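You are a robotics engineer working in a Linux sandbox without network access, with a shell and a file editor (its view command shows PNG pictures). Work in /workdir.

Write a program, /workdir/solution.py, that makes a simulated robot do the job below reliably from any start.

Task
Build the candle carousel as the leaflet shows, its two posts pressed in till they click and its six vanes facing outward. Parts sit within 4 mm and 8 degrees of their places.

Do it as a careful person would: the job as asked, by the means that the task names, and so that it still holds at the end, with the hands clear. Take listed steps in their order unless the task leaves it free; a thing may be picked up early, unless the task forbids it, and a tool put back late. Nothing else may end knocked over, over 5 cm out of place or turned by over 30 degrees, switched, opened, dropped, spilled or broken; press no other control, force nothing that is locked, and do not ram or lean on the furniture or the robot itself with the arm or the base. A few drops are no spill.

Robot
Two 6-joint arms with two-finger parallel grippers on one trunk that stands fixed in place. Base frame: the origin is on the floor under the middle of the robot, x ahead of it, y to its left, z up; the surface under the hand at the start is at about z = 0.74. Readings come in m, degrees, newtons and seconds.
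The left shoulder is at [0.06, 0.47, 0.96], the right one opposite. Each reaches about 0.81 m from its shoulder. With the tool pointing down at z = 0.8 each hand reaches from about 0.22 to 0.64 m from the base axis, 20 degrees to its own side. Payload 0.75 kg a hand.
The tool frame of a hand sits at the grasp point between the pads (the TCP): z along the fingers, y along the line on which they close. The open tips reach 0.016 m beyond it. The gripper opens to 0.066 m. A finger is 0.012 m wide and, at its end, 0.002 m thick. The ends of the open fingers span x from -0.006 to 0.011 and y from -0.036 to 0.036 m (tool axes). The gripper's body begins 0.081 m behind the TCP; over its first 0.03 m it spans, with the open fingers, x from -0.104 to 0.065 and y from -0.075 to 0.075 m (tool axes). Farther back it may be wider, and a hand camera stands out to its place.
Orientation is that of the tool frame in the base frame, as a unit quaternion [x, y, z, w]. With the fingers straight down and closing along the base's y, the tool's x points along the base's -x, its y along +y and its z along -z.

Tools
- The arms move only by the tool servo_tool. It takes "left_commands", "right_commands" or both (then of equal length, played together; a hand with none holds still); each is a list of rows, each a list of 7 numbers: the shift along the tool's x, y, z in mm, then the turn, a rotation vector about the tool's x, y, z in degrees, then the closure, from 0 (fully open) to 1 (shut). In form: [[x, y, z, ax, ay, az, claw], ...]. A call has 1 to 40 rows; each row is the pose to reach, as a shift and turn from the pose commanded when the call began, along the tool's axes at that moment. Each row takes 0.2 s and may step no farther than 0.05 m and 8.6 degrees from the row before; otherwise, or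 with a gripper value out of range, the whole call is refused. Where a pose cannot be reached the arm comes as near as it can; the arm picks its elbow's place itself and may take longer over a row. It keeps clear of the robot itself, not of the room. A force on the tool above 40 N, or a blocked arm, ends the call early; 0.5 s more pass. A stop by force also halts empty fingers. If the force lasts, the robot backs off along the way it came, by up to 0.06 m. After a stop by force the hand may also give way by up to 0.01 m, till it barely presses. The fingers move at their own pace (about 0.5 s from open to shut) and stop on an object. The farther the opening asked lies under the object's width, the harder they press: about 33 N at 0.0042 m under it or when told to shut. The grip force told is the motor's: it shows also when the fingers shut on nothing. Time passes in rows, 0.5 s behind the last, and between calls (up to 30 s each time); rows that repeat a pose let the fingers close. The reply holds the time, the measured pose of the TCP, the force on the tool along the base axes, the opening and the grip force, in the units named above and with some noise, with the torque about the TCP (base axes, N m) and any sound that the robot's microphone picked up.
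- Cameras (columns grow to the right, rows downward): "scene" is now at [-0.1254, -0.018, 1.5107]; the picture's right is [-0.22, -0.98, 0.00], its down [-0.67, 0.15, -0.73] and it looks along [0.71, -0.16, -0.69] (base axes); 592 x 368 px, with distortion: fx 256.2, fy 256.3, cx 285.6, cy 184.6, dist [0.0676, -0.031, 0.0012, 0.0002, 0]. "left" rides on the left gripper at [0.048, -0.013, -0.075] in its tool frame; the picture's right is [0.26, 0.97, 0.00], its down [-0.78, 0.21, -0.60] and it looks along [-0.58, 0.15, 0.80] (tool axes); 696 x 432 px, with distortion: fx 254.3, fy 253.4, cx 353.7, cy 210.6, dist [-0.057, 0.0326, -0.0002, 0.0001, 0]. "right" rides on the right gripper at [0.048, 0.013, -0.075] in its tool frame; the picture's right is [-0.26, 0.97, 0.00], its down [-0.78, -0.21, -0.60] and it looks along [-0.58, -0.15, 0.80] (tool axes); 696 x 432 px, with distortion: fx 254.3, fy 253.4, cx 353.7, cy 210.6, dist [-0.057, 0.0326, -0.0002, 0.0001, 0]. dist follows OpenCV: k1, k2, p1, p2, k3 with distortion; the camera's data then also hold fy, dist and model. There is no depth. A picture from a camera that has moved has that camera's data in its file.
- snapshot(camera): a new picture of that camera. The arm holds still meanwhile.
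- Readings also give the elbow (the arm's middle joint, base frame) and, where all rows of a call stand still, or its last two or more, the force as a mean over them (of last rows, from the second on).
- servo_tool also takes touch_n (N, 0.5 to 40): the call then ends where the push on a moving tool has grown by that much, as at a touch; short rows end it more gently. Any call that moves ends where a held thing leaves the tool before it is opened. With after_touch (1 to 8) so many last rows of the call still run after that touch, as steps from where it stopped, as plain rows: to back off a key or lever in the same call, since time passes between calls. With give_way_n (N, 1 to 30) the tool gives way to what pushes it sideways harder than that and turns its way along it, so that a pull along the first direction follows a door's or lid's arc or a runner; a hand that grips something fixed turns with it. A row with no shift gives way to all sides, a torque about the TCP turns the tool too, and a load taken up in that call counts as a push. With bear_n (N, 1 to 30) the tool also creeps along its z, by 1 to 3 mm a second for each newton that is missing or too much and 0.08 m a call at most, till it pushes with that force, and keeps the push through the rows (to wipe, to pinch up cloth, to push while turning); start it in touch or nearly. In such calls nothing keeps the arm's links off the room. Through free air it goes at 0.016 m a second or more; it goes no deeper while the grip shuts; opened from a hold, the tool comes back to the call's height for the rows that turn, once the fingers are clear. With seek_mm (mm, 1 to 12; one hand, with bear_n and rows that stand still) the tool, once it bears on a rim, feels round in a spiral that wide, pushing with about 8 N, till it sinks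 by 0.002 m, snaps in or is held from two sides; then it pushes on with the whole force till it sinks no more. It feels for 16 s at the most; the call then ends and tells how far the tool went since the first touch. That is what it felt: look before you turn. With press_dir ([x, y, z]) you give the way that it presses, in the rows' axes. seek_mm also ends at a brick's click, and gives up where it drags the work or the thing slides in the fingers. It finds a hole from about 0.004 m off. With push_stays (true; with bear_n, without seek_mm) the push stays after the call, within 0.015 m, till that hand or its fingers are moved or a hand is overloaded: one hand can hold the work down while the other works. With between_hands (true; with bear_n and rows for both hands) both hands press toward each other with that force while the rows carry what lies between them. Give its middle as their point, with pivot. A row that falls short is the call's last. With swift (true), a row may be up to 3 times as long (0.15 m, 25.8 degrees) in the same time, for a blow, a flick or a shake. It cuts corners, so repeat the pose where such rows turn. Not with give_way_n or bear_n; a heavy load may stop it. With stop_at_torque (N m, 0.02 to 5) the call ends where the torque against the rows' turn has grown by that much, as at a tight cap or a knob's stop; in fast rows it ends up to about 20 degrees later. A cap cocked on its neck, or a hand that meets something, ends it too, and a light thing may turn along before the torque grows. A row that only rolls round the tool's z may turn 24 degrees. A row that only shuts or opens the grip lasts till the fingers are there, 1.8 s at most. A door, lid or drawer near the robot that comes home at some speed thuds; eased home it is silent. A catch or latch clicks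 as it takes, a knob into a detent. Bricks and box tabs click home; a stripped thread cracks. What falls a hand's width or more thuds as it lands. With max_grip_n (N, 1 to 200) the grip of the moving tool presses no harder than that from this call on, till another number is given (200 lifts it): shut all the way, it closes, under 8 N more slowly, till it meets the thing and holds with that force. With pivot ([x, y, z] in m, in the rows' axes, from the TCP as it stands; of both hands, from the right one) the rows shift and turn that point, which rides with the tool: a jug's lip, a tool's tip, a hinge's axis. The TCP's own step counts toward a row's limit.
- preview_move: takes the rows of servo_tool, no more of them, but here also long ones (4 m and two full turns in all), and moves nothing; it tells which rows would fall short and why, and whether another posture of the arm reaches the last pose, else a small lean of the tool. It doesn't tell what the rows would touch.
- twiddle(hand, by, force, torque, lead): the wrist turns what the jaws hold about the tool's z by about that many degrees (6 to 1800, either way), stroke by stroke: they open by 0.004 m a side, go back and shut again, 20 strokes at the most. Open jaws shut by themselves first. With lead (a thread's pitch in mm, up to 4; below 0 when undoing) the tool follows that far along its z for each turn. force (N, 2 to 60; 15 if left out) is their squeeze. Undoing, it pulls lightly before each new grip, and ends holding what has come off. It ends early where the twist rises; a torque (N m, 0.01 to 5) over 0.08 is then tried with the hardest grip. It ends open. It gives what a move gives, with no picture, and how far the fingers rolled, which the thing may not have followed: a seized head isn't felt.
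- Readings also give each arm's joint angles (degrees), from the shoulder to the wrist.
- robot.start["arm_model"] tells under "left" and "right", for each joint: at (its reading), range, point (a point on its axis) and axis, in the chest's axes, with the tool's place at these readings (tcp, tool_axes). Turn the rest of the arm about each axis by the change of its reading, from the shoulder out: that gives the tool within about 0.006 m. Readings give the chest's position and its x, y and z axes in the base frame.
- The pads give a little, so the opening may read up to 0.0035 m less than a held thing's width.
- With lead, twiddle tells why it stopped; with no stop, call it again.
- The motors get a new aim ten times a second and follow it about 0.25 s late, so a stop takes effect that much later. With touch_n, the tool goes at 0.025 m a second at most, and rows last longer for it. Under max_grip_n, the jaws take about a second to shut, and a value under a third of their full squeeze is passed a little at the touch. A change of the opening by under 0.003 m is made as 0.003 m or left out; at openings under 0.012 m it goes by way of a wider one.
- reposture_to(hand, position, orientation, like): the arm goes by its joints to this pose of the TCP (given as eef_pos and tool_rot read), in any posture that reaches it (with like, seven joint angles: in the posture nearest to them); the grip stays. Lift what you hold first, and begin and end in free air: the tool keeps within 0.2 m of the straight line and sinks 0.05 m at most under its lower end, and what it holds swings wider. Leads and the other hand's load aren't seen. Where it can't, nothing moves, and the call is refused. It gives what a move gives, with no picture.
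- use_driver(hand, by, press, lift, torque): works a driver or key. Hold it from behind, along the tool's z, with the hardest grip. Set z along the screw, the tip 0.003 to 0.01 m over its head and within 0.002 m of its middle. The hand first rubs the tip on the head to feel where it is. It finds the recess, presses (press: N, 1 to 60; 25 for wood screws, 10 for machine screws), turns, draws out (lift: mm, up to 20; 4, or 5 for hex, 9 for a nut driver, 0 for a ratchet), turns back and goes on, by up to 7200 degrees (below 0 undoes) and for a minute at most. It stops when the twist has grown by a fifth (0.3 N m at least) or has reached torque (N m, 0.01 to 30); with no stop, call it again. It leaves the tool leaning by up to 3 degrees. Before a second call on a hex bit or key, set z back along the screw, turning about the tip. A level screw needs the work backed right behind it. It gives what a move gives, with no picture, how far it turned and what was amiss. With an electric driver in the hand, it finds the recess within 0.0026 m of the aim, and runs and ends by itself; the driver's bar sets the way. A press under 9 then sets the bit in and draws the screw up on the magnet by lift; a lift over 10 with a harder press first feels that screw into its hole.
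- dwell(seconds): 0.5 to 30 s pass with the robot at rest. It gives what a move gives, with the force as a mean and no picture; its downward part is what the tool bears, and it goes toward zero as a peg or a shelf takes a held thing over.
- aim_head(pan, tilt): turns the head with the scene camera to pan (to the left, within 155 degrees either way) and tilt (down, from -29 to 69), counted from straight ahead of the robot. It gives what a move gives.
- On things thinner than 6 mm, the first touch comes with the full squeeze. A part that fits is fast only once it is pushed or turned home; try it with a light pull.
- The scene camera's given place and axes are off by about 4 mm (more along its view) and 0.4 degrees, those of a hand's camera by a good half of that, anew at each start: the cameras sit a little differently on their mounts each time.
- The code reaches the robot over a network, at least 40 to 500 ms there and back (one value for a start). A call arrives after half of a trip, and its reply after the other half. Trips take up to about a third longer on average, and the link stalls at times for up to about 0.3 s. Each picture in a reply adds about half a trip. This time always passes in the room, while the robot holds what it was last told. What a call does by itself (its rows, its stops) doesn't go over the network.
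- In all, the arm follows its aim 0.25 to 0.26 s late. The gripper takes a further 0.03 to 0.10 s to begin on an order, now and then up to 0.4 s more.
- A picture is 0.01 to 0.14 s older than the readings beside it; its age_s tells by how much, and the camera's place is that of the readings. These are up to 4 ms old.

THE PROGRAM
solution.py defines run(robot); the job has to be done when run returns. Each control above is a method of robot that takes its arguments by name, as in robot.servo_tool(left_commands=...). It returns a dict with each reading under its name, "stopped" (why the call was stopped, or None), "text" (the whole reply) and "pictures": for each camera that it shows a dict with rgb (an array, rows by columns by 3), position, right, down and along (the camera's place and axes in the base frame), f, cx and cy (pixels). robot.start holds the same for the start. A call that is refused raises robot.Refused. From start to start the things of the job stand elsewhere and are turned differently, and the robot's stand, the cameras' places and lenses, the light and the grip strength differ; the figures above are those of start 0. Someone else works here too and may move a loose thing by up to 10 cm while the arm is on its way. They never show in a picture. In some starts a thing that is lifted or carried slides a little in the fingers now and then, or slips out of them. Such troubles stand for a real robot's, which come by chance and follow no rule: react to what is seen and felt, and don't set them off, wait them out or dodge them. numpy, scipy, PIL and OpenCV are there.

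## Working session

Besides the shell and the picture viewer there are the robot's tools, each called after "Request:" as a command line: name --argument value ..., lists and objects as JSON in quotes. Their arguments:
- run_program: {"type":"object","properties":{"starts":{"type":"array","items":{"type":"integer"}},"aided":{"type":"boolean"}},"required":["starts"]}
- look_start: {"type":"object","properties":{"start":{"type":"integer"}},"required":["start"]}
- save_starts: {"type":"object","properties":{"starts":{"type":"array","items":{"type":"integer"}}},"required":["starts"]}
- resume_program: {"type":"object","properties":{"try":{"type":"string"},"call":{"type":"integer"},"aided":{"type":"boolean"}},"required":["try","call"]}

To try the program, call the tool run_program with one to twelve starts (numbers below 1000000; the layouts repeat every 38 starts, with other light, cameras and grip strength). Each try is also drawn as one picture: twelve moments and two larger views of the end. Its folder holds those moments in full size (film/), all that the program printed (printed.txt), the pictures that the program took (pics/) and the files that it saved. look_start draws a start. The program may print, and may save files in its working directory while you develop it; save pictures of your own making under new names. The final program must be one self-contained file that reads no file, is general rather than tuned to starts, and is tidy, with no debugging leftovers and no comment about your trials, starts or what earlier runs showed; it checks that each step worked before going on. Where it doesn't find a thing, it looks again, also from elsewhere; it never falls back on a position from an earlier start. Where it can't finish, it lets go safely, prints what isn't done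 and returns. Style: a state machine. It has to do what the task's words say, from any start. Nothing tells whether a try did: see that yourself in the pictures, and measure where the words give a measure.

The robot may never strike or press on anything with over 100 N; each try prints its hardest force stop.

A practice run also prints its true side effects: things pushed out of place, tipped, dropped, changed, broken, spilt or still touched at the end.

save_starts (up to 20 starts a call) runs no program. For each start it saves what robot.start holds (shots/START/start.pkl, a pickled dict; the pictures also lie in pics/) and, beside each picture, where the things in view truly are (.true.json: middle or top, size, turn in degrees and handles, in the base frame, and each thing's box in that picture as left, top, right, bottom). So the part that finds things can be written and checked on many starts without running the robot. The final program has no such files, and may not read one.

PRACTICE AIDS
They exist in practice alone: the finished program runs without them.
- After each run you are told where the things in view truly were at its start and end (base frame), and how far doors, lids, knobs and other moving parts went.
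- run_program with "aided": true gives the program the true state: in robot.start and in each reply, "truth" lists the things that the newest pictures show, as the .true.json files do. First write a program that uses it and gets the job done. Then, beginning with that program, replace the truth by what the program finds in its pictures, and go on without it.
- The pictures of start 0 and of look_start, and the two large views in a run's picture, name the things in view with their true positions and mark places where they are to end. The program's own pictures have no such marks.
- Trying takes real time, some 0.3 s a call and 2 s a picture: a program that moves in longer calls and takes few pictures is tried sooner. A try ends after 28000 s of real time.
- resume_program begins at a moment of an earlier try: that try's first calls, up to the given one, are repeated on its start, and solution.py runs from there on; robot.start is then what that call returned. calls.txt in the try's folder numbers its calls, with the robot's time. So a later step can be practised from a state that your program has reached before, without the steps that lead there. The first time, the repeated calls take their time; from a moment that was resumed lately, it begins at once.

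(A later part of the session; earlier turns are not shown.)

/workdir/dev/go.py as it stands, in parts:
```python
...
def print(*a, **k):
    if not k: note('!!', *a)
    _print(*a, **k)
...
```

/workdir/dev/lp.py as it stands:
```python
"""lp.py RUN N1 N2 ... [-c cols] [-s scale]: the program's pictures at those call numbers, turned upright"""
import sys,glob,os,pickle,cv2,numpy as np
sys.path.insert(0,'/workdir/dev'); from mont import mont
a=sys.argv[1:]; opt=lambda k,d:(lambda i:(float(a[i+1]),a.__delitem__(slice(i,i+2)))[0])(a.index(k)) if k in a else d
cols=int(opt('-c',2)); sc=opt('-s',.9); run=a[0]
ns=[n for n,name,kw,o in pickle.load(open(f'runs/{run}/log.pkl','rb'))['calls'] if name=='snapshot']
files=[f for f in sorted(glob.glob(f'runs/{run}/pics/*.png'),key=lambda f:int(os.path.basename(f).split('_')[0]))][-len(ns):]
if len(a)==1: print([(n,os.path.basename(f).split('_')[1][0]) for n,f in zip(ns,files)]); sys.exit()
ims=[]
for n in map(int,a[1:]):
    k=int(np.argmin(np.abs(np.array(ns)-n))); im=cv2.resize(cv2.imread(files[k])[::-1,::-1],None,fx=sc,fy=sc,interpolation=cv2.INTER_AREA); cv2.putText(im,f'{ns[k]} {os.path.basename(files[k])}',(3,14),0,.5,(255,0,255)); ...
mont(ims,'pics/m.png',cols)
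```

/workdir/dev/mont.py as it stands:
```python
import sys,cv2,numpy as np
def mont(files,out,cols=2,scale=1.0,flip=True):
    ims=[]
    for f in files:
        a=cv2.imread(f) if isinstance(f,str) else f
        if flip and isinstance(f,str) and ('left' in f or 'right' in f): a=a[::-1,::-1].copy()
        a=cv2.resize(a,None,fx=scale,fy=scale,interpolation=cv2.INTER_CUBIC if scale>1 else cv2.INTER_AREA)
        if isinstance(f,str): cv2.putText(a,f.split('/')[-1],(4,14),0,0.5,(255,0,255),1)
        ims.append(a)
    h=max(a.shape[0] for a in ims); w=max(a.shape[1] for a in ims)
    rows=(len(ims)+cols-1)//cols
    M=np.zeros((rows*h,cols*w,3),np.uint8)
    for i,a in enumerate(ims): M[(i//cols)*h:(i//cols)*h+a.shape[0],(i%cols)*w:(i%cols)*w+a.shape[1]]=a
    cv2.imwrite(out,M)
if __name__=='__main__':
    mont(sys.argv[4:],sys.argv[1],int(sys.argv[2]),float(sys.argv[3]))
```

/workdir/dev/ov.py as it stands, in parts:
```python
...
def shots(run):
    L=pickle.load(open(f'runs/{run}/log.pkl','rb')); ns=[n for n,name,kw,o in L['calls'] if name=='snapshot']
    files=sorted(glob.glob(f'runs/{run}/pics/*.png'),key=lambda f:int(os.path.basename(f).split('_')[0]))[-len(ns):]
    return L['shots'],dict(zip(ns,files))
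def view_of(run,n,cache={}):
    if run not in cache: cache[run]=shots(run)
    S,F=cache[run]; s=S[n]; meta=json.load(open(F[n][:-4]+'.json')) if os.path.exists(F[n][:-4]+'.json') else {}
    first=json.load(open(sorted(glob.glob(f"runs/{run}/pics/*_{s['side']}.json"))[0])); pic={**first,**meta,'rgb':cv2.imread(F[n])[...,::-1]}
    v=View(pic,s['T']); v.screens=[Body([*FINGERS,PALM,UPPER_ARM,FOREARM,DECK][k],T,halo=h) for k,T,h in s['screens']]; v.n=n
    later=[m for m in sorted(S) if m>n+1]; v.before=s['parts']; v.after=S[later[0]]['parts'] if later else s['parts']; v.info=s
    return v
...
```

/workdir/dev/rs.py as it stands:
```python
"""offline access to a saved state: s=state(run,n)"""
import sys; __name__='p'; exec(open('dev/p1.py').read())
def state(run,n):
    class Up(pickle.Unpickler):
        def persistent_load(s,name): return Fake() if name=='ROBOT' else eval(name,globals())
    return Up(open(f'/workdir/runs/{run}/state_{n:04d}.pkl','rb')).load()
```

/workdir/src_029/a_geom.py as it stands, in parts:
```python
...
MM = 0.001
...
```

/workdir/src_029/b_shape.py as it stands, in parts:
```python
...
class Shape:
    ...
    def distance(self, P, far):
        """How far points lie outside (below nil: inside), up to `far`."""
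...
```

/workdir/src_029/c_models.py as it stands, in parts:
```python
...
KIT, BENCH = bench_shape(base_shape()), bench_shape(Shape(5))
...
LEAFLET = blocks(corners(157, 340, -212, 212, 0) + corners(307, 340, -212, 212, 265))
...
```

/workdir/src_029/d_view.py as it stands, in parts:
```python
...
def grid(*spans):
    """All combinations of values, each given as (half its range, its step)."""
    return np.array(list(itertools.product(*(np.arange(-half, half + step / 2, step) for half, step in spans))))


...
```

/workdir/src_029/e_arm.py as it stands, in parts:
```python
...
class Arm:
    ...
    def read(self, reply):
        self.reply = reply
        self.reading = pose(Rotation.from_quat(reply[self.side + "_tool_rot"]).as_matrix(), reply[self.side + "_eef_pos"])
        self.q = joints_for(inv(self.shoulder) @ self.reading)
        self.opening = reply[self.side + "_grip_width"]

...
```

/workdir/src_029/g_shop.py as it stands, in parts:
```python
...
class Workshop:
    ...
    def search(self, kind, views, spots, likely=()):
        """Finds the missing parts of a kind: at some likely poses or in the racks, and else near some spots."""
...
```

```bash
cd /workdir; cat src/d_view.py; sed -n 1,94p src/c_models.py
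```

```text
# ----------------------------------------------------------------------------- pictures

BINS = 8


class Frame:
    """A pose that a fit may change, held to `prior` by the 6 x 6 matrix `hold`; None fixes it."""

    def __init__(self, T, hold=None):
        self.T, self.prior, self.hold = T.copy(), T.copy(), hold


class Body(Frame):
    """A shape at a pose; it hides what lies behind it or within `halo` of that."""

    def __init__(self, shape, T, hold=None, halo=-0.3 * MM):
        super().__init__(T, hold)
        self.shape, self.halo = shape, halo


def holding(shift, spin, R=np.eye(3), lever=(0, 0, 0)):
    """The hold for a pose known to `shift` mm, at `lever` from its origin, and to `spin` degrees.

    Each is one number, or three along the axes of R.
    """
    spread = np.r_[np.ones(3) * shift * MM, np.ones(3) * spin * DEG]
    hold = np.kron(np.eye(2), R.T)
    hold[:3, 3:] = R.T @ np.cross(np.eye(3), lever).T
    return hold / spread[:, None]


def camera_pose(picture):
    axes = np.array([picture["right"], picture["down"], picture["along"]]).T
    return pose(Rotation.from_matrix(axes).as_matrix(), picture["position"])


def direction_bin(normal):
    return np.rint(np.arctan2(normal[..., 1], normal[..., 0]) * BINS / np.pi).astype(int) % BINS


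def grid(*spans):
    """All combinations of values, each given as (half its range, its step)."""
    return np.array(list(itertools.product(*(np.arange(-half, half + step / 2, step) for half, step in spans))))


class View(Frame):
    """A picture freed of its distortion, with the camera's pose and the strength of its edges."""

    def __init__(self, picture, T=None, hold=None, arm=None):
        super().__init__(camera_pose(picture) if T is None else T, hold)
        self.arm = arm
        self.f = np.array([picture["f"], picture.get("fy", picture["f"])])
        self.c = np.array([picture["cx"], picture["cy"]])
        K = np.array([[self.f[0], 0, self.c[0]], [0, self.f[1], self.c[1]], [0, 0, 1]])
        self.size = np.array(picture["rgb"].shape[1::-1])
        u, v = cv2.initUndistortRectifyMap(K, np.array(picture.get("dist", np.zeros(5)), float), None, K,
                                           tuple(self.size), cv2.CV_32FC1)
        self.rgb = cv2.remap(np.ascontiguousarray(picture["rgb"]), u, v, cv2.INTER_CUBIC, None, cv2.BORDER_REPLICATE)
        self.free = (u > 2) & (v > 2) & (u < self.size[0] - 3) & (v < self.size[1] - 3)
        self.soft = cv2.GaussianBlur(np.sqrt(self.rgb.astype(np.float32) + 10), (0, 0), 0.8)
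        self.screens = []  # the robot's own parts as they stood

    def project(self, P, T=None):
        """Pixels and depths of points, for this camera's pose or others."""
        Q = apply(inv(self.T if T is None else T), P)
        return Q[..., :2] / np.maximum(Q[..., 2:], 1e-3) * self.f + self.c, Q[..., 2]

    def rays(self, uv):
        xy = (np.asarray(uv, float) - self.c) / self.f
        return unit(np.concatenate([xy, np.ones_like(xy[..., :1])], -1)) @ self.T[:3, :3].T

    def on_level(self, uv, z):
        ray = self.rays(uv)
        return self.T[:3, 3] + ray * ((z - self.T[2, 3]) / np.minimum(ray[..., 2], -1e-3))[..., None]

    def at(self, layer, uv, outside=0):
        u, v = np.rint(uv[..., 0]).astype(int), np.rint(uv[..., 1]).astype(int)
        inside = (u >= 0) & (v >= 0) & (u < self.size[0]) & (v < self.size[1])
        return np.where(inside, layer[v * inside, u * inside], outside)

    def strength(self, slack):
        """For each of BINS directions, how sure (to 255) an edge across it lies within `slack` pixels."""
        gx, gy = (cv2.Sobel(self.soft, cv2.CV_32F, *d, scale=1 / 8) for d in ((1, 0), (0, 1)))
        xx, yy, xy = (cv2.GaussianBlur((a * b).mean(2), (0, 0), 0.7) for a, b in ((gx, gx), (gy, gy), (gx, gy)))
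        size = np.sqrt(np.hypot(xx - yy, 2 * xy))
        floor = 0.03 + 2.5 * np.median(size[self.free])
        sure = 255 * size ** 2 / (size ** 2 + floor ** 2) * size / (cv2.dilate(size, np.ones((5, 5))) + 1e-6)
        twice = np.arctan2(2 * xy, xx - yy)
        layers = ((sure * np.maximum(np.cos(twice - 2 * np.pi * k / BINS), 0) ** 2).astype(np.uint8) for k in range(BINS))
        disc = cv2.getStructuringElement(cv2.MORPH_ELLIPSE, (2 * slack + 1,) * 2)
        return np.array([cv2.GaussianBlur(cv2.dilate(layer, disc), (0, 0), 0.6 * slack) for layer in layers])

    def best_camera(self, body, cameras, slack):
        """The one among camera poses under which a body's edges best meet the picture's."""
        P, tangent, weight = (values[::2] for values in self.edges_of(body)[1:])
        layers, direction = self.strength(slack), direction_bin(self.normals(P, tangent)[1])
        layers[:, ~self.free] = 64
        layers = np.pad(layers, ((0, 0), (1, 1), (1, 1)), constant_values=64)
        scores = []
        for some in np.array_split(cameras, 1 + len(cameras) // 500):
            u, v = np.moveaxis(np.clip(np.rint(self.project(P, some)[0]), -1, self.size).astype(int) + 1, -1, 0)
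            scores.append(layers[direction, v, u] @ weight)
        return cameras[np.argmax(np.concatenate(scores))]

    def normals(self, P, tangent, T=None):
        uv, depth = self.project(P, T)
        along = self.project(P + tangent * 1e-4, T)[0] - uv
        return uv, unit(along[..., ::-1] * [1, -1]), depth, norm(along) * depth / (1e-4 * self.f[0])

    def edges_of(self, body, others=()):
        """The body's edge points that show here: their numbers, places, tangents and weights."""
        P, tangent, weight, _ = body.shape.outline(apply(inv(body.T), self.T[:3, 3]))
        P, tangent = apply(body.T, P), tangent @ body.T[:3, :3].T
        uv, _, depth, spread = self.normals(P, tangent)
        keep = np.flatnonzero((weight > 0) & (depth > 0.02) & (spread > 0.25) & self.at(self.free, uv, False))
        keep = keep[self.shows(P[keep], [body] + [other for other in others if other is not body])]
        return keep, P[keep], tangent[keep], weight[keep]

    def shows(self, P, others=()):
        """Which points neither the robot nor the other bodies hide."""
        clear = np.ones(len(P), bool)
        for other in (*self.screens, *others):
            back = inv(other.T)
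            clear[clear] = ~other.shape.hides(apply(back, P[clear]), apply(back, self.T[:3, 3]), other.halo)
        return clear

    def covered(self, bodies, grow=0):
        """The pixels that bodies cover."""
        mask = np.zeros(self.free.shape, np.uint8)
        for body in bodies:
            for hull, _ in body.shape.hulls:
                Q = apply(inv(self.T) @ body.T, hull.points)
                front, behind = Q[Q[:, 2] > 0.005], Q[Q[:, 2] <= 0.005]
                if len(front):
                    cut = front[:, None] + (behind - front[:, None]) * ((front[:, None, 2:] - 0.005)
                                                                        / (front[:, None, 2:] - behind[:, 2:]))
                    Q = np.vstack([front, cut.reshape(-1, 3)])
                    cv2.fillConvexPoly(mask, cv2.convexHull((Q[:, :2] / Q[:, 2:] * self.f + self.c).astype(np.int32)), 1)
        return cv2.dilate(mask, np.ones((2 * grow + 1,) * 2)) > 0

    def find_edges(self, uv, normal, reach):
        """For each pixel, how far along its normal the likeliest edge lies, and how sure that is."""
        n = int(reach) + 2
        steps = np.arange(-n, n + 1, dtype=float)
        line = uv[:, None] + normal[:, None] * steps[:, None]
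        side = (normal[:, ::-1] * [1, -1])[:, None]
        profile = sum(cv2.remap(self.soft, (line + k * side).astype(np.float32), None, cv2.INTER_LINEAR, None,
                                cv2.BORDER_REPLICATE) for k in (-1.5, 0, 1.5)) / 3
        slope = np.sqrt(np.mean((profile[:, 2:] - profile[:, :-2]) ** 2, 2)) / 2
        before, size, after = slope[:, :-2], slope[:, 1:-1], slope[:, 2:]
        place = steps[2:-2] + np.clip(0.5 * (after - before) / np.maximum(2 * size - before - after, 1e-6), -1, 1)
        sure = size ** 2 / (size ** 2 + 0.1 ** 2) * (size >= before) * (size > after)
        sure = sure * self.at(self.free, line[:, 2:-2], False)
        best = np.argmax(sure * size ** 0.3 * np.exp(-0.5 * (place / (0.6 * reach)) ** 2), 1)
        rows = np.arange(len(uv))
        return place[rows, best], sure[rows, best]

    def pull(self, P, normal):
        """How many pixels along its normal each point moves per metre of shift."""
        Q = apply(inv(self.T), P)
        g = normal * self.f / Q[:, 2:]
        return np.c_[g, -np.sum(g * Q[:, :2], 1) / Q[:, 2]] @ self.T[:3, :3].T


def fit(views, bodies, others=(), reaches=(6, 4, 3, 2, 2), riders=(), noise=2.0):
    """Moves the free views and bodies till the edges of the bodies, and of what rides on them, lie on the pictures'."""
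    free = [frame for frame in (*views, *bodies) if frame.hold is not None]
    slot = {id(frame): slice(6 * i, 6 * i + 6) for i, frame in enumerate(free)}
    for reach in reaches:
        matches = []
        for rider in riders:
            rider.T = rider.parent.T @ rider.local
        for view, shown in itertools.product(views, (*bodies, *riders)):
            body = shown.parent if shown in riders else shown
            if view.hold is not None or body.hold is not None:
                _, P, tangent, weight = view.edges_of(shown, (*bodies, *others))
                if len(P):
                    uv, normal = view.normals(P, tangent)[:2]
                    offset, sure = view.find_edges(uv, normal, reach)
                    matches.append((view, body, apply(inv(body.T), P), normal, np.sum(uv * normal, 1) + offset,
                                    weight * sure))
        for _ in range(3):
            H, g = np.zeros((6 * len(free),) * 2), np.zeros(6 * len(free))
            for frame in free:
                s = slot[id(frame)]
                H[s, s] = frame.hold.T @ frame.hold
                g[s] = H[s, s] @ gap(frame.prior, frame.T)
            for view, body, local, normal, goal, weight in matches:
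                P = apply(body.T, local)
                miss = goal - np.sum(view.project(P)[0] * normal, 1)
                w = weight / (1 + (miss / (0.3 * reach)) ** 2) / noise ** 2
                pull = view.pull(P, normal)
                parts = [(slot[id(frame)], sign * np.c_[pull, np.cross(P - frame.T[:3, 3], pull)])
                         for frame, sign in ((view, -1), (body, 1)) if frame.hold is not None]
                for s, J in parts:
                    g[s] += J.T @ (w * miss)
                    for s2, J2 in parts:
                        H[s, s2] += (J.T * w) @ J2
            step = np.linalg.solve(H, g)
            for frame in free:
                frame.T = nudged(frame.T, step[slot[id(frame)]])
    spread = np.linalg.inv(H)
    for frame in free:
        frame.spread = spread[slot[id(frame)], slot[id(frame)]]


def agreement(views, body, others=()):
    """The share of a body's visible edge points that lie on edges of the pictures, and their number."""
    hits = count = 0.0
    for view in views:
        _, P, tangent, weight = view.edges_of(body, others)
        if len(P):
            uv, normal, depth, _ = view.normals(P, tangent)
            offset, sure = view.find_edges(uv, normal, 2)
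            hits += np.sum(weight * sure * (np.abs(offset) < 1 + 0.2 * MM * view.f[0] / depth))
            count += weight.sum()
    return hits / max(count, 1), count


# ----------------------------------------------------------------------------- the kit
# The world frame lies on the mat under the middle of the base, x toward the leaflet. Sizes in mm.

MAT_HEIGHT = 0.749
MAT = (-200, 359, -350, 350)
MAT_THICK = 9
BASE_TOP = 17
RECESSES = [(x, y) for x in (58.15, -58.15) for y in (40.7, -40.7)]
POST_HOLES = [(0, 72), (0, -72)]
TREE_HOLES = [(29, 0), (-29, 0)]
DISC_TOP = 25.6
VANE_RING = 33
HUB_TOP = 15.2
BLADE = turn(X, 27.8 * DEG)
BLADE_HEIGHT = 26


COUNTS = dict(tealight=4, post=2, rotor=1, tree=2, bridge=1, hub=1, vane=6)
PERIODS = dict(rotor=180 * DEG, hub=60 * DEG)  # the parts that spin, and the turns after which they look the same
RACKED = {  # where the racks hold parts: x, y, z and the turn in degrees
    "post": [(100, 320, 4, 0), (100, 270, 4, 0)],
    "tree": [(100, 215, 9, 0), (100, 165, 9, 0)],
    "rotor": [(-5, 290, 0, 0)],
    "bridge": [(110, -225, 12, 0)],
    "vane": [(x, y, 0.5, spin) for x in (-140, -25) for y in (-150, -215, -280) for spin in (0, 90, 180, 270)],
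}


def base_shape():
    s = turned_shape(5, (96.3, 0), (96.3, BASE_TOP))
    for radius, holes in ((20.2, RECESSES), (3.9, POST_HOLES), (2.9, [(0, 0)])):
        for at in holes:
            s.ring(radius, BASE_TOP, at)
    return s


def bench_shape(s):
    """Adds the racks, the mat and the leaflet to a shape."""
    for x in (-140, -25):
        s.box(x - 12.1, x + 12.1, -305, -125, 0, 15.6)
        for y in (-150, -215, -280):
            s.square(7.2, 15.6, (x, y))
    s.box(84.1, 116.3, 140, 345, 0, 15.5)
    s.box(-35, 25, 250, 330, 0, 17.6)
    for y in (-175, -275):
        s.box(90.3, 130, y - 5.9, y + 5.9, 0, 11.6)
    s.step = 10
    s.box(*MAT, -MAT_THICK, 0)
    s.box(0, 3, -210, 210, 0, 300, R=turn(Y, 30 * DEG), p=(156.9, 0, 5.5))
    return s.done()


def corners(x0, x1, y0, y1, *heights):
    return list(itertools.product((x0, x1), (y0, y1), heights))


def blocks(*solids):
    s = Shape(50)
    for solid in solids:
        s.solid(solid)
    return s.done()


def turned_shape(step, *profile, sharp=26):
    s = Shape(step)
    s.lathe([(0, profile[0][1]), *profile, (0, profile[-1][1])], sharp)
    return s


def rotor_shape():
    s = turned_shape(4, (2.9, 0), (2.9, 18.4), (42.9, 18.4), (42.9, DISC_TOP), (7, DISC_TOP), (7, 99.6), (2.9, 99.6),
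                     (2.9, 159.2))
    for at in TREE_HOLES:
        s.ring(2.9, DISC_TOP, at)
    return s


def post_shape():
    grooves = [(r, z + dz) for z in (26.7, 102.3) for r, dz in ((8, -2.5), (6.3, 0), (8, 2.5))]
    return turned_shape(3, (3.9, 0), (3.9, 11.8), (8, 11.8), *grooves, (8, 117.2), (3.9, 117.2), (3.9, 128.5))


def tree_shape():
    return turned_shape(2, (2.85, 0), (2.85, 6.7), (11.8, 6.7), (11, 17.5), (8.9, 19.8), (9.4, 19.8), (8.4, 30.3),
                        (6.5, 32.5), (7, 32.5), (6, 43), (3.2, 46), (0.3, 52.3), sharp=46)


def bridge_shape():
    s = Shape(4)
    s.box(-12.05, 12.05, -85, 85, 0, 8.8)
    for radius, at in ((3.4, (0, 0)), (4.1, POST_HOLES[0]), (4.1, POST_HOLES[1])):
        s.ring(radius, 8.8, at)
    return s
```

```bash
cd /workdir; cat > dev/s1.py <<'E'
"""s1.py RUN N kind : replays the stock search with the pictures of a run up to call N"""
exec(open('dev/ov.py').read())
def stock(run,n0,n,kinds):
    s=state(run,n); S=shots(run)[0]; views=[view_of(run,k) for k in sorted(S) if n0<k<=n]
    s.parts=[p for p in s.parts if p.kind not in kinds or p.seat]
    if n0<10: s.kit.shape=KIT
    return s,views
if sys.argv[0].endswith('s1.py'):
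    run,n0,n=sys.argv[1],int(sys.argv[2]),int(sys.argv[3]); kinds=sys.argv[4].split(',')
    s,views=stock(run,n0,n,kinds+sys.argv[5:]); spots=grid((0.24,0.04),(0.42,0.04),(0,1)); spots=spots[LEAFLET.distance(spots+Z*0.015,0.01)>0]
    J=s.judge
    def judge(kind,T,views,doubt):
        m,p=J(kind,T,views,doubt)
        if m>.35: print('  ',kind,(T[:3,3]/MM).round(),'->',(p.T[:3,3]/MM).round(1),p.T[:3,2].round(2),'%.2f'%m)
        return m,p
    s.judge=judge
    for kind in kinds: print(kind,s.search(kind,views,spots),[np.rint(p.T[:3,3]/MM).tolist() for p in s.parts if p.kind==kind])
E
head -30 dev/lib2.py; export OMP_NUM_THREADS=1; (python dev/s1.py 029_start84 4 43 tealight rotor hub vane; python dev/s1.py 029_start90 4 43 tealight rotor hub vane) > /tmp/a.txt 2>&1 & python dev/s1.py 029_start57 4 43 rotor,hub vane; wait; cat /tmp/a.txt
```

```text
import sys,pickle,json,time,os,glob
sys.path.insert(0,'/workdir/dev')
for f in sorted(glob.glob('/workdir/src/[a-y]*_*.py')): exec(compile(open(f).read(),f,'exec'))
from mont import mont
np.set_printoptions(precision=2,suppress=True,linewidth=200)
U=np.array([MM]*3+[DEG]*3)
def overlay(v,bodies,others=(),s=2,crop=None,flip=True):
    im=cv2.resize(v.rgb[...,::-1],None,fx=s,fy=s,interpolation=cv2.INTER_CUBIC)
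    for b in bodies:
        _,P,t,w=v.edges_of(b,(*bodies,*others))
        for (u,vv),ww in zip((v.project(P)[0]+.5)*s-.5,w): cv2.circle(im,(int(u*16),int(vv*16)),16 if s>1.5 else 10,(255,0,255) if ww>.5 else (255,100,0),-1,cv2.LINE_AA,4)
    if crop is not None:
        c,r=crop; c=np.clip(np.array(c),r,v.size-r); im=im[int((c[1]-r)*s):int((c[1]+r)*s),int((c[0]-r)*s):int((c[0]+r)*s)]
    return im[::-1,::-1].copy() if flip else im
   tealight [-158.  200.   -1.] -> [-160.2  199.1    0. ] [-0.01  0.01  1.  ] 0.80
   tealight [-163.  199.    6.] -> [-163.9  198.9    7.6] [0.48 0.07 0.88] 0.45
   tealight [-159.  202.    5.] -> [-159.6  202.6    7.8] [-0.14 -0.42  0.9 ] 0.44
   tealight [179. 298.   7.] -> [178.3 297.3   7.3] [ 0.52 -0.02  0.85] 0.53
   tealight [-98. 196.  14.] -> [-96.7 195.3  16.8] [ 0.64  0.2  -0.74] 0.62
   tealight [-94. 196.   6.] -> [-95.  196.7   8. ] [0.51 0.09 0.85] 0.59
   tealight [186. 296.  -1.] -> [182.3 296.9  -0.4] [-0.03  0.03  1.  ] 0.86
   tealight [-158.  195.    7.] -> [-158.6  195.8    5.6] [-0.15  0.56  0.81] 0.51
   tealight [-91. 200.   7.] -> [-90.1 200.4   8.1] [-0.1  -0.42  0.9 ] 0.54
   tealight [180. 294.   5.] -> [179.9 293.8   7.3] [0.28 0.42 0.86] 0.56
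   tealight [-93. 199.   6.] -> [-94.5 199.1   8. ] [ 0.45 -0.25  0.86] 0.57
   tealight [-99. 190.  25.] -> [-96.4 189.8  20.5] [ 0.56  0.79 -0.25] 0.39
   tealight [-101.  193.   17.] -> [-98.9 192.9  15.2] [ 0.86  0.5  -0.11] 0.48
   tealight [-187.  -33.   -0.] -> [-185.9  -31.6   -0.1] [0.03 0.03 1.  ] 0.87
tealight True [[-186.0, -32.0, -0.0], [182.0, 297.0, -0.0], [-160.0, 199.0, 0.0], [-97.0, 195.0, 17.0]]
   tealight [-132.  318.    7.] -> [-132.5  318.3    7.2] [0.43 0.24 0.87] 0.61
   tealight [-152.  165.    0.] -> [-151.1  164.7   -0. ] [-0.01  0.05  1.  ] 0.86
   tealight [175. 255.   6.] -> [174.9 254.9   7.3] [ 0.48 -0.08  0.87] 0.56
   tealight [-155.  166.    8.] -> [-154.8  164.7    8. ] [0.47 0.06 0.88] 0.60
   tealight [-176.   -2.    0.] -> [-175.9   -3.9   -0.2] [-0.01  0.02  1.  ] 0.83
   tealight [-131.  322.    2.] -> [-130.3  320.6    0.4] [ 0.09 -0.03  1.  ] 0.82
   tealight [-125.  322.    8.] -> [-126.   321.2    5.8] [-0.45 -0.17  0.88] 0.65
   tealight [177. 257.   7.] -> [176.3 256.4   5.7] [ 0.28 -0.38  0.88] 0.49
   tealight [-129.  325.    8.] -> [-129.1  323.4    5.4] [-0.06 -0.43  0.9 ] 0.59
   tealight [182. 258.   6.] -> [179.7 254.8  -0.8] [-0.11 -0.05  0.99] 0.82
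tealight True [[-151.0, 165.0, -0.0], [-176.0, -4.0, -0.0], [180.0, 255.0, -1.0], [-130.0, 321.0, 0.0]]Traceback (most recent call last):
  File "/workdir/dev/s1.py", line 10, in <module>
    s,views=stock(run,n0,n,kinds+sys.argv[5:]); spots=grid((0.24,0.04),(0.42,0.04),(0,1)); spots=spots[LEAFLET.distance(spots+Z*0.015,0.01)>0]
            ~~~~~^^^^^^^^^^^^^^^^^^^^^^^^^^^^^
  File "/workdir/dev/s1.py", line 4, in stock
    s=state(run,n); S=shots(run)[0]; views=[view_of(run,k) for k in sorted(S) if n0<k<=n]
  File "<string>", line 6, in state
FileNotFoundError: [Errno 2] No such file or directory: '/workdir/runs/029_start57/state_0043.pkl'
```

```bash
cd /workdir; export OMP_NUM_THREADS=1; ls runs/029_start57/state_00[0-9]*; python dev/lp.py 029_start55 | tr ')' '\n' | awk -F'[(,]' '{for(i=1;i<=NF;i++) if($i+0>1780 && $i+0<1830) printf "%s%s ", $i, $(i+1)}'; echo; python dev/nv.py 029_start55 1724 1824 -v | tail -22 | cut -c1-250;  python dev/lp.py 029_start55 1792 1793 1799 1800 -c 2 -s 0.9
```

```text
runs/029_start57/state_0000.pkl
runs/029_start57/state_0004.pkl
runs/029_start57/state_0063.pkl
runs/029_start57/state_0074.pkl
1784 'r' 1785 'l' 1789 'r' 1790 'l' 1794 'r' 1795 'l' 1799 'l' 1800 'r' 1808 'r' 1810 'r' 1812 'r' 1814 'r' 1818 'l' 1820 'l' 1822 'l' 1824 'l' 1828 'r' 
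 holds 0.70 6mm [0.06 -0.10 9.9] [0 -0.36 0.93]
 sees vane [-0.10 -0.39 0.27 -0.99 0.53 -0.31] 0.85 110
 at 12 [0.4 -0.3 -0.2]
 sees vane [0.08 0.30 -0.05 0.07 0 -0.59] 0.86 91
 at 0 [-0.8 1.1 0.6]
 closed 11mm [10mm 0.1 -0.9 -0.2 0 0.7]
 holds 0.76 11mm [-0.22 -0.35 29.4] [10mm 0.66 -0.75]
deliver 0.5 inf
 above right [-0.3 0.1 -0.4 0 -0.8 0] 0.8 [8.3 8.4 3] [-1.7 2.7 40.5]
 peck 0 3.5 [-0.3 -1.1 2.7] [-0.3 0.1 -0.4 0 -0.8 0] 0.8 [8.3 8.4 3] [-1.7 2.7 40.5]
 peck 1 3.5 [-1.3 -1.2 0.7] [0 -0.1 0.2 0 0 -0.1] 0.8 [8 8.2 3.4] [-1.8 2.7 40.3]
 peck 2 -3.5 [-1.1 -1.9 0.4] [-0.1 0.1 0.2 0.1 0.1 0] 0.8 [7.7 8.2 3.5] [-2.8 2.2 39.8]
 peck 3 -3.5 [-0.3 -0.1 -4.6] [0 0 0 0.2 0 0.1] 0.8 [7.9 8.3 3.4] [-2.5 3 38.6]
 push [-0.8 -0.3 2] [-0.2 0.8 0.5] [0 0 0 0 0 -0.1] 0.8 [7.9 8.4 3.4] [-3.1 2.2 38.7]
 push [-0.6 0.1 3.3] [-0.7 -0.6 -0.5] [0.2 0.2 -0.4 -0.1 0.1 0] 0.8 [8.2 7.9 3.4] [-1.8 2 40]
 push [-0.7 0.2 -0.2] [-1.2 0.4 -1.6] [0.7 0.3 -0.5 -0.7 1.7 0.4] 0.8 [8.3 8.2 3.1] [-3.1 0.2 41.1]
 rests [0.3 -0.4 1.7 0 -0.4 0] 0.2 209 [-16.5 -14.7 143.8] [-3.2 1.2 57.2] base (np.float64(0.6), 95) [7.9 8.8 0 0 0 3.5]
!! build_in: a vane did not stay where it was put
#1800 mend:
#1804 seek:
 found [-43.3 -197.9 34.5] [0.8 -0.2 -0.7] [-16.5 -14.7 143.8]
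#1824 align:
```

View /workdir/pics/m.png

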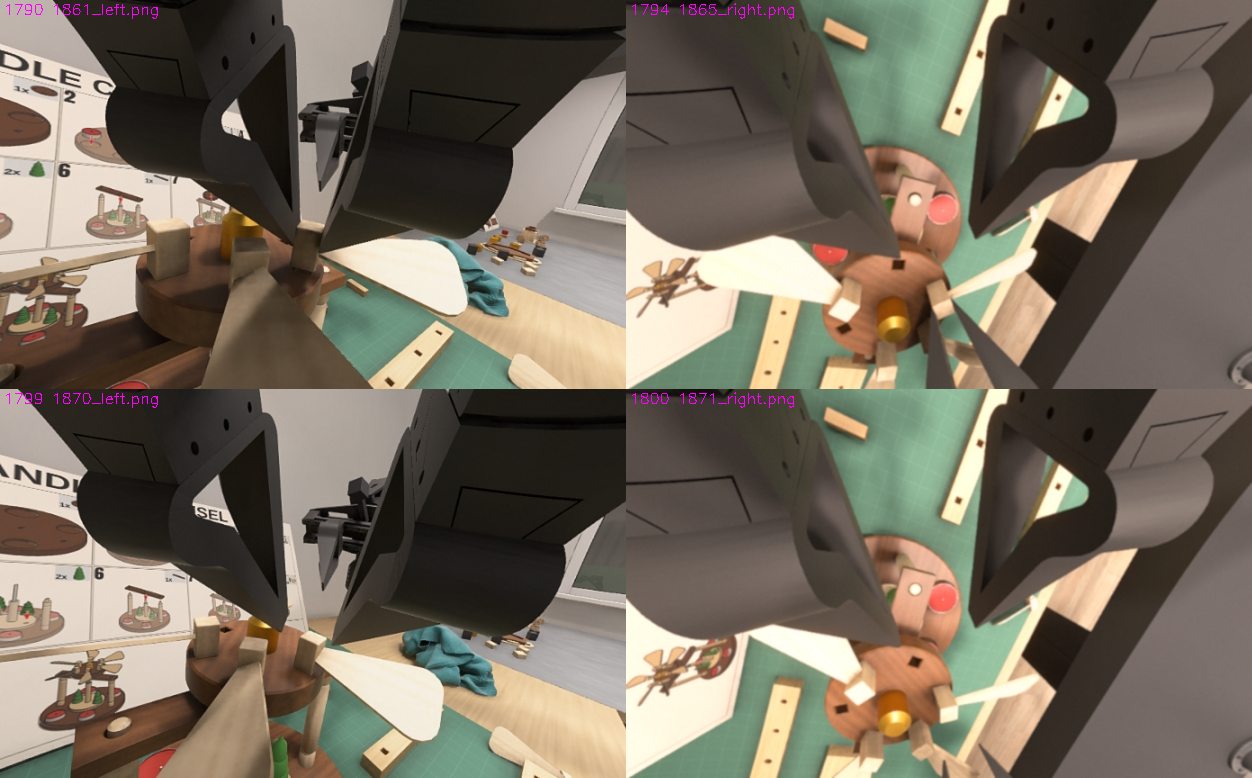

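```bash
cd /workdir; for s in 84 90 41 69 40 38 55 57; do echo "== $s"; python - <<E
import re
on=False; out=[]
for l in open('runs/029_start$s/notes.txt'):
    t=l.split()
    if not t: continue
    if l.startswith('fetch hub'): on=True
    if not on: continue
    g=re.findall(r'\[[^\]]*\]',l)
    if t[0]=='fetch': kind=t[1]
    if t[0]=='above': out.append('%s%.0f'%('r' if kind=='hub' else 'h',float(g[-1][1:-1].split()[-1])))
    if t[0]=='seated' and t[1]=='hub': out.append('HUB%.0f'%(90+float(g[-1][1:-1].split()[-1])))
    if t[0]=='revolve': out.append('<%s %s by %s'%(t[1],t[2][:5],t[5]))
    if t[0]=='turned': out.append('%s->%s>'%(t[1][:5],t[2][:6]))
    if t[0]=='inspected': out.append('INSP '+' '.join(re.findall(r'float64\(([^)]*)\)',l)[1:]))
print(' '.join(out))
E
done
```

```text
== 84
r90 HUB45 h46 h48 h48 h48 h48 h47 <hub -16.0 by vane -15.9->32.861> INSP 87.9 33.0
== 90
r85 HUB-30 h-30 <rotor -24.4 by rotor -24.9->63.849> <rotor 26.09 by rotor 26.14->70.832> <rotor 19.03 by rotor 19.17->108.73> <rotor -18.7 by rotor -18.5->90.065> h-31 h-29 h-28 h-16 h-16 h-6 <hub 28.03 by vane 27.77->30.714> INSP 90.8 30.4
== 41
r92 HUB-30 h-18 h-18 <hub 60.00 by hub <hub 60.00 by hub 59.79->43.724> h44 h44 h45 h40 h40 <hub -7.09 by hub -7.22->28.787> INSP 88.6 28.6
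== 69
r87 r91 HUB90 h77 h79 h79 h79 h93 h82 <hub 7.143 by hub 6.971->88.937> INSP 92.8 89.1
== 40
<rotor 7.400 by rotor 6.969->-88.17> r-86 r-88 r-89 HUB-90 h-102 h-102 h-102 <hub 30.00 by hub 29.64->-73.81> h-74 h-73 h-74 <hub -14.2 by hub -14.3->-88.94> INSP -67.4 -89.0 INSP -67.5 -88.9
== 38
r-100 r-123 HUB-30 h-29 h-30 h-28 h-28 h-29 <hub 90.00 by vane 89.49->58.625> h58 <hub -27.1 by vane -26.7->31.690> INSP -54.6 31.8 INSP -53.9 31.8
== 55
r93 r94 r94 r121 HUB46 h37 h38 h40 h40 <rotor 8.656 by rotor 8.365->69.504> <rotor 24.04 by tree <rotor 29.31 by rotor 14.54->102.31> h5 h26 <hub -30.0 by vane -29.7->-21.09> h32
== 57
r87 HUB90 h77 h83 h82 h83 h66 h78 h98 h91 h115 h118 h165 h176 <hub 30.00 by hub 29.73->-144.8> h-149 h-143 h-139 <rotor 24.11 by tree <hub -60.0 by vane -60.1->147.83> h150
```

```bash
cd /workdir && wc -l src/*.py
```

```text
    95 src/a_geom.py
   152 src/b_shape.py
   169 src/c_models.py
   219 src/d_view.py
   179 src/dd_find.py
   248 src/e_arm.py
   195 src/f_plan.py
   286 src/g_shop.py
   373 src/h_hands.py
   449 src/i_job.py
  2365 total
Run 026: vanes work (x-pinch direct, or handovers). inspect/align/wind_up added; next = full runs. dev/rs.py: state(run,n) offline
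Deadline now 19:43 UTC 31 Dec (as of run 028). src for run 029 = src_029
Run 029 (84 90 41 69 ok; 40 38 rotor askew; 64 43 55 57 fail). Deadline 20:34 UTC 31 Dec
```

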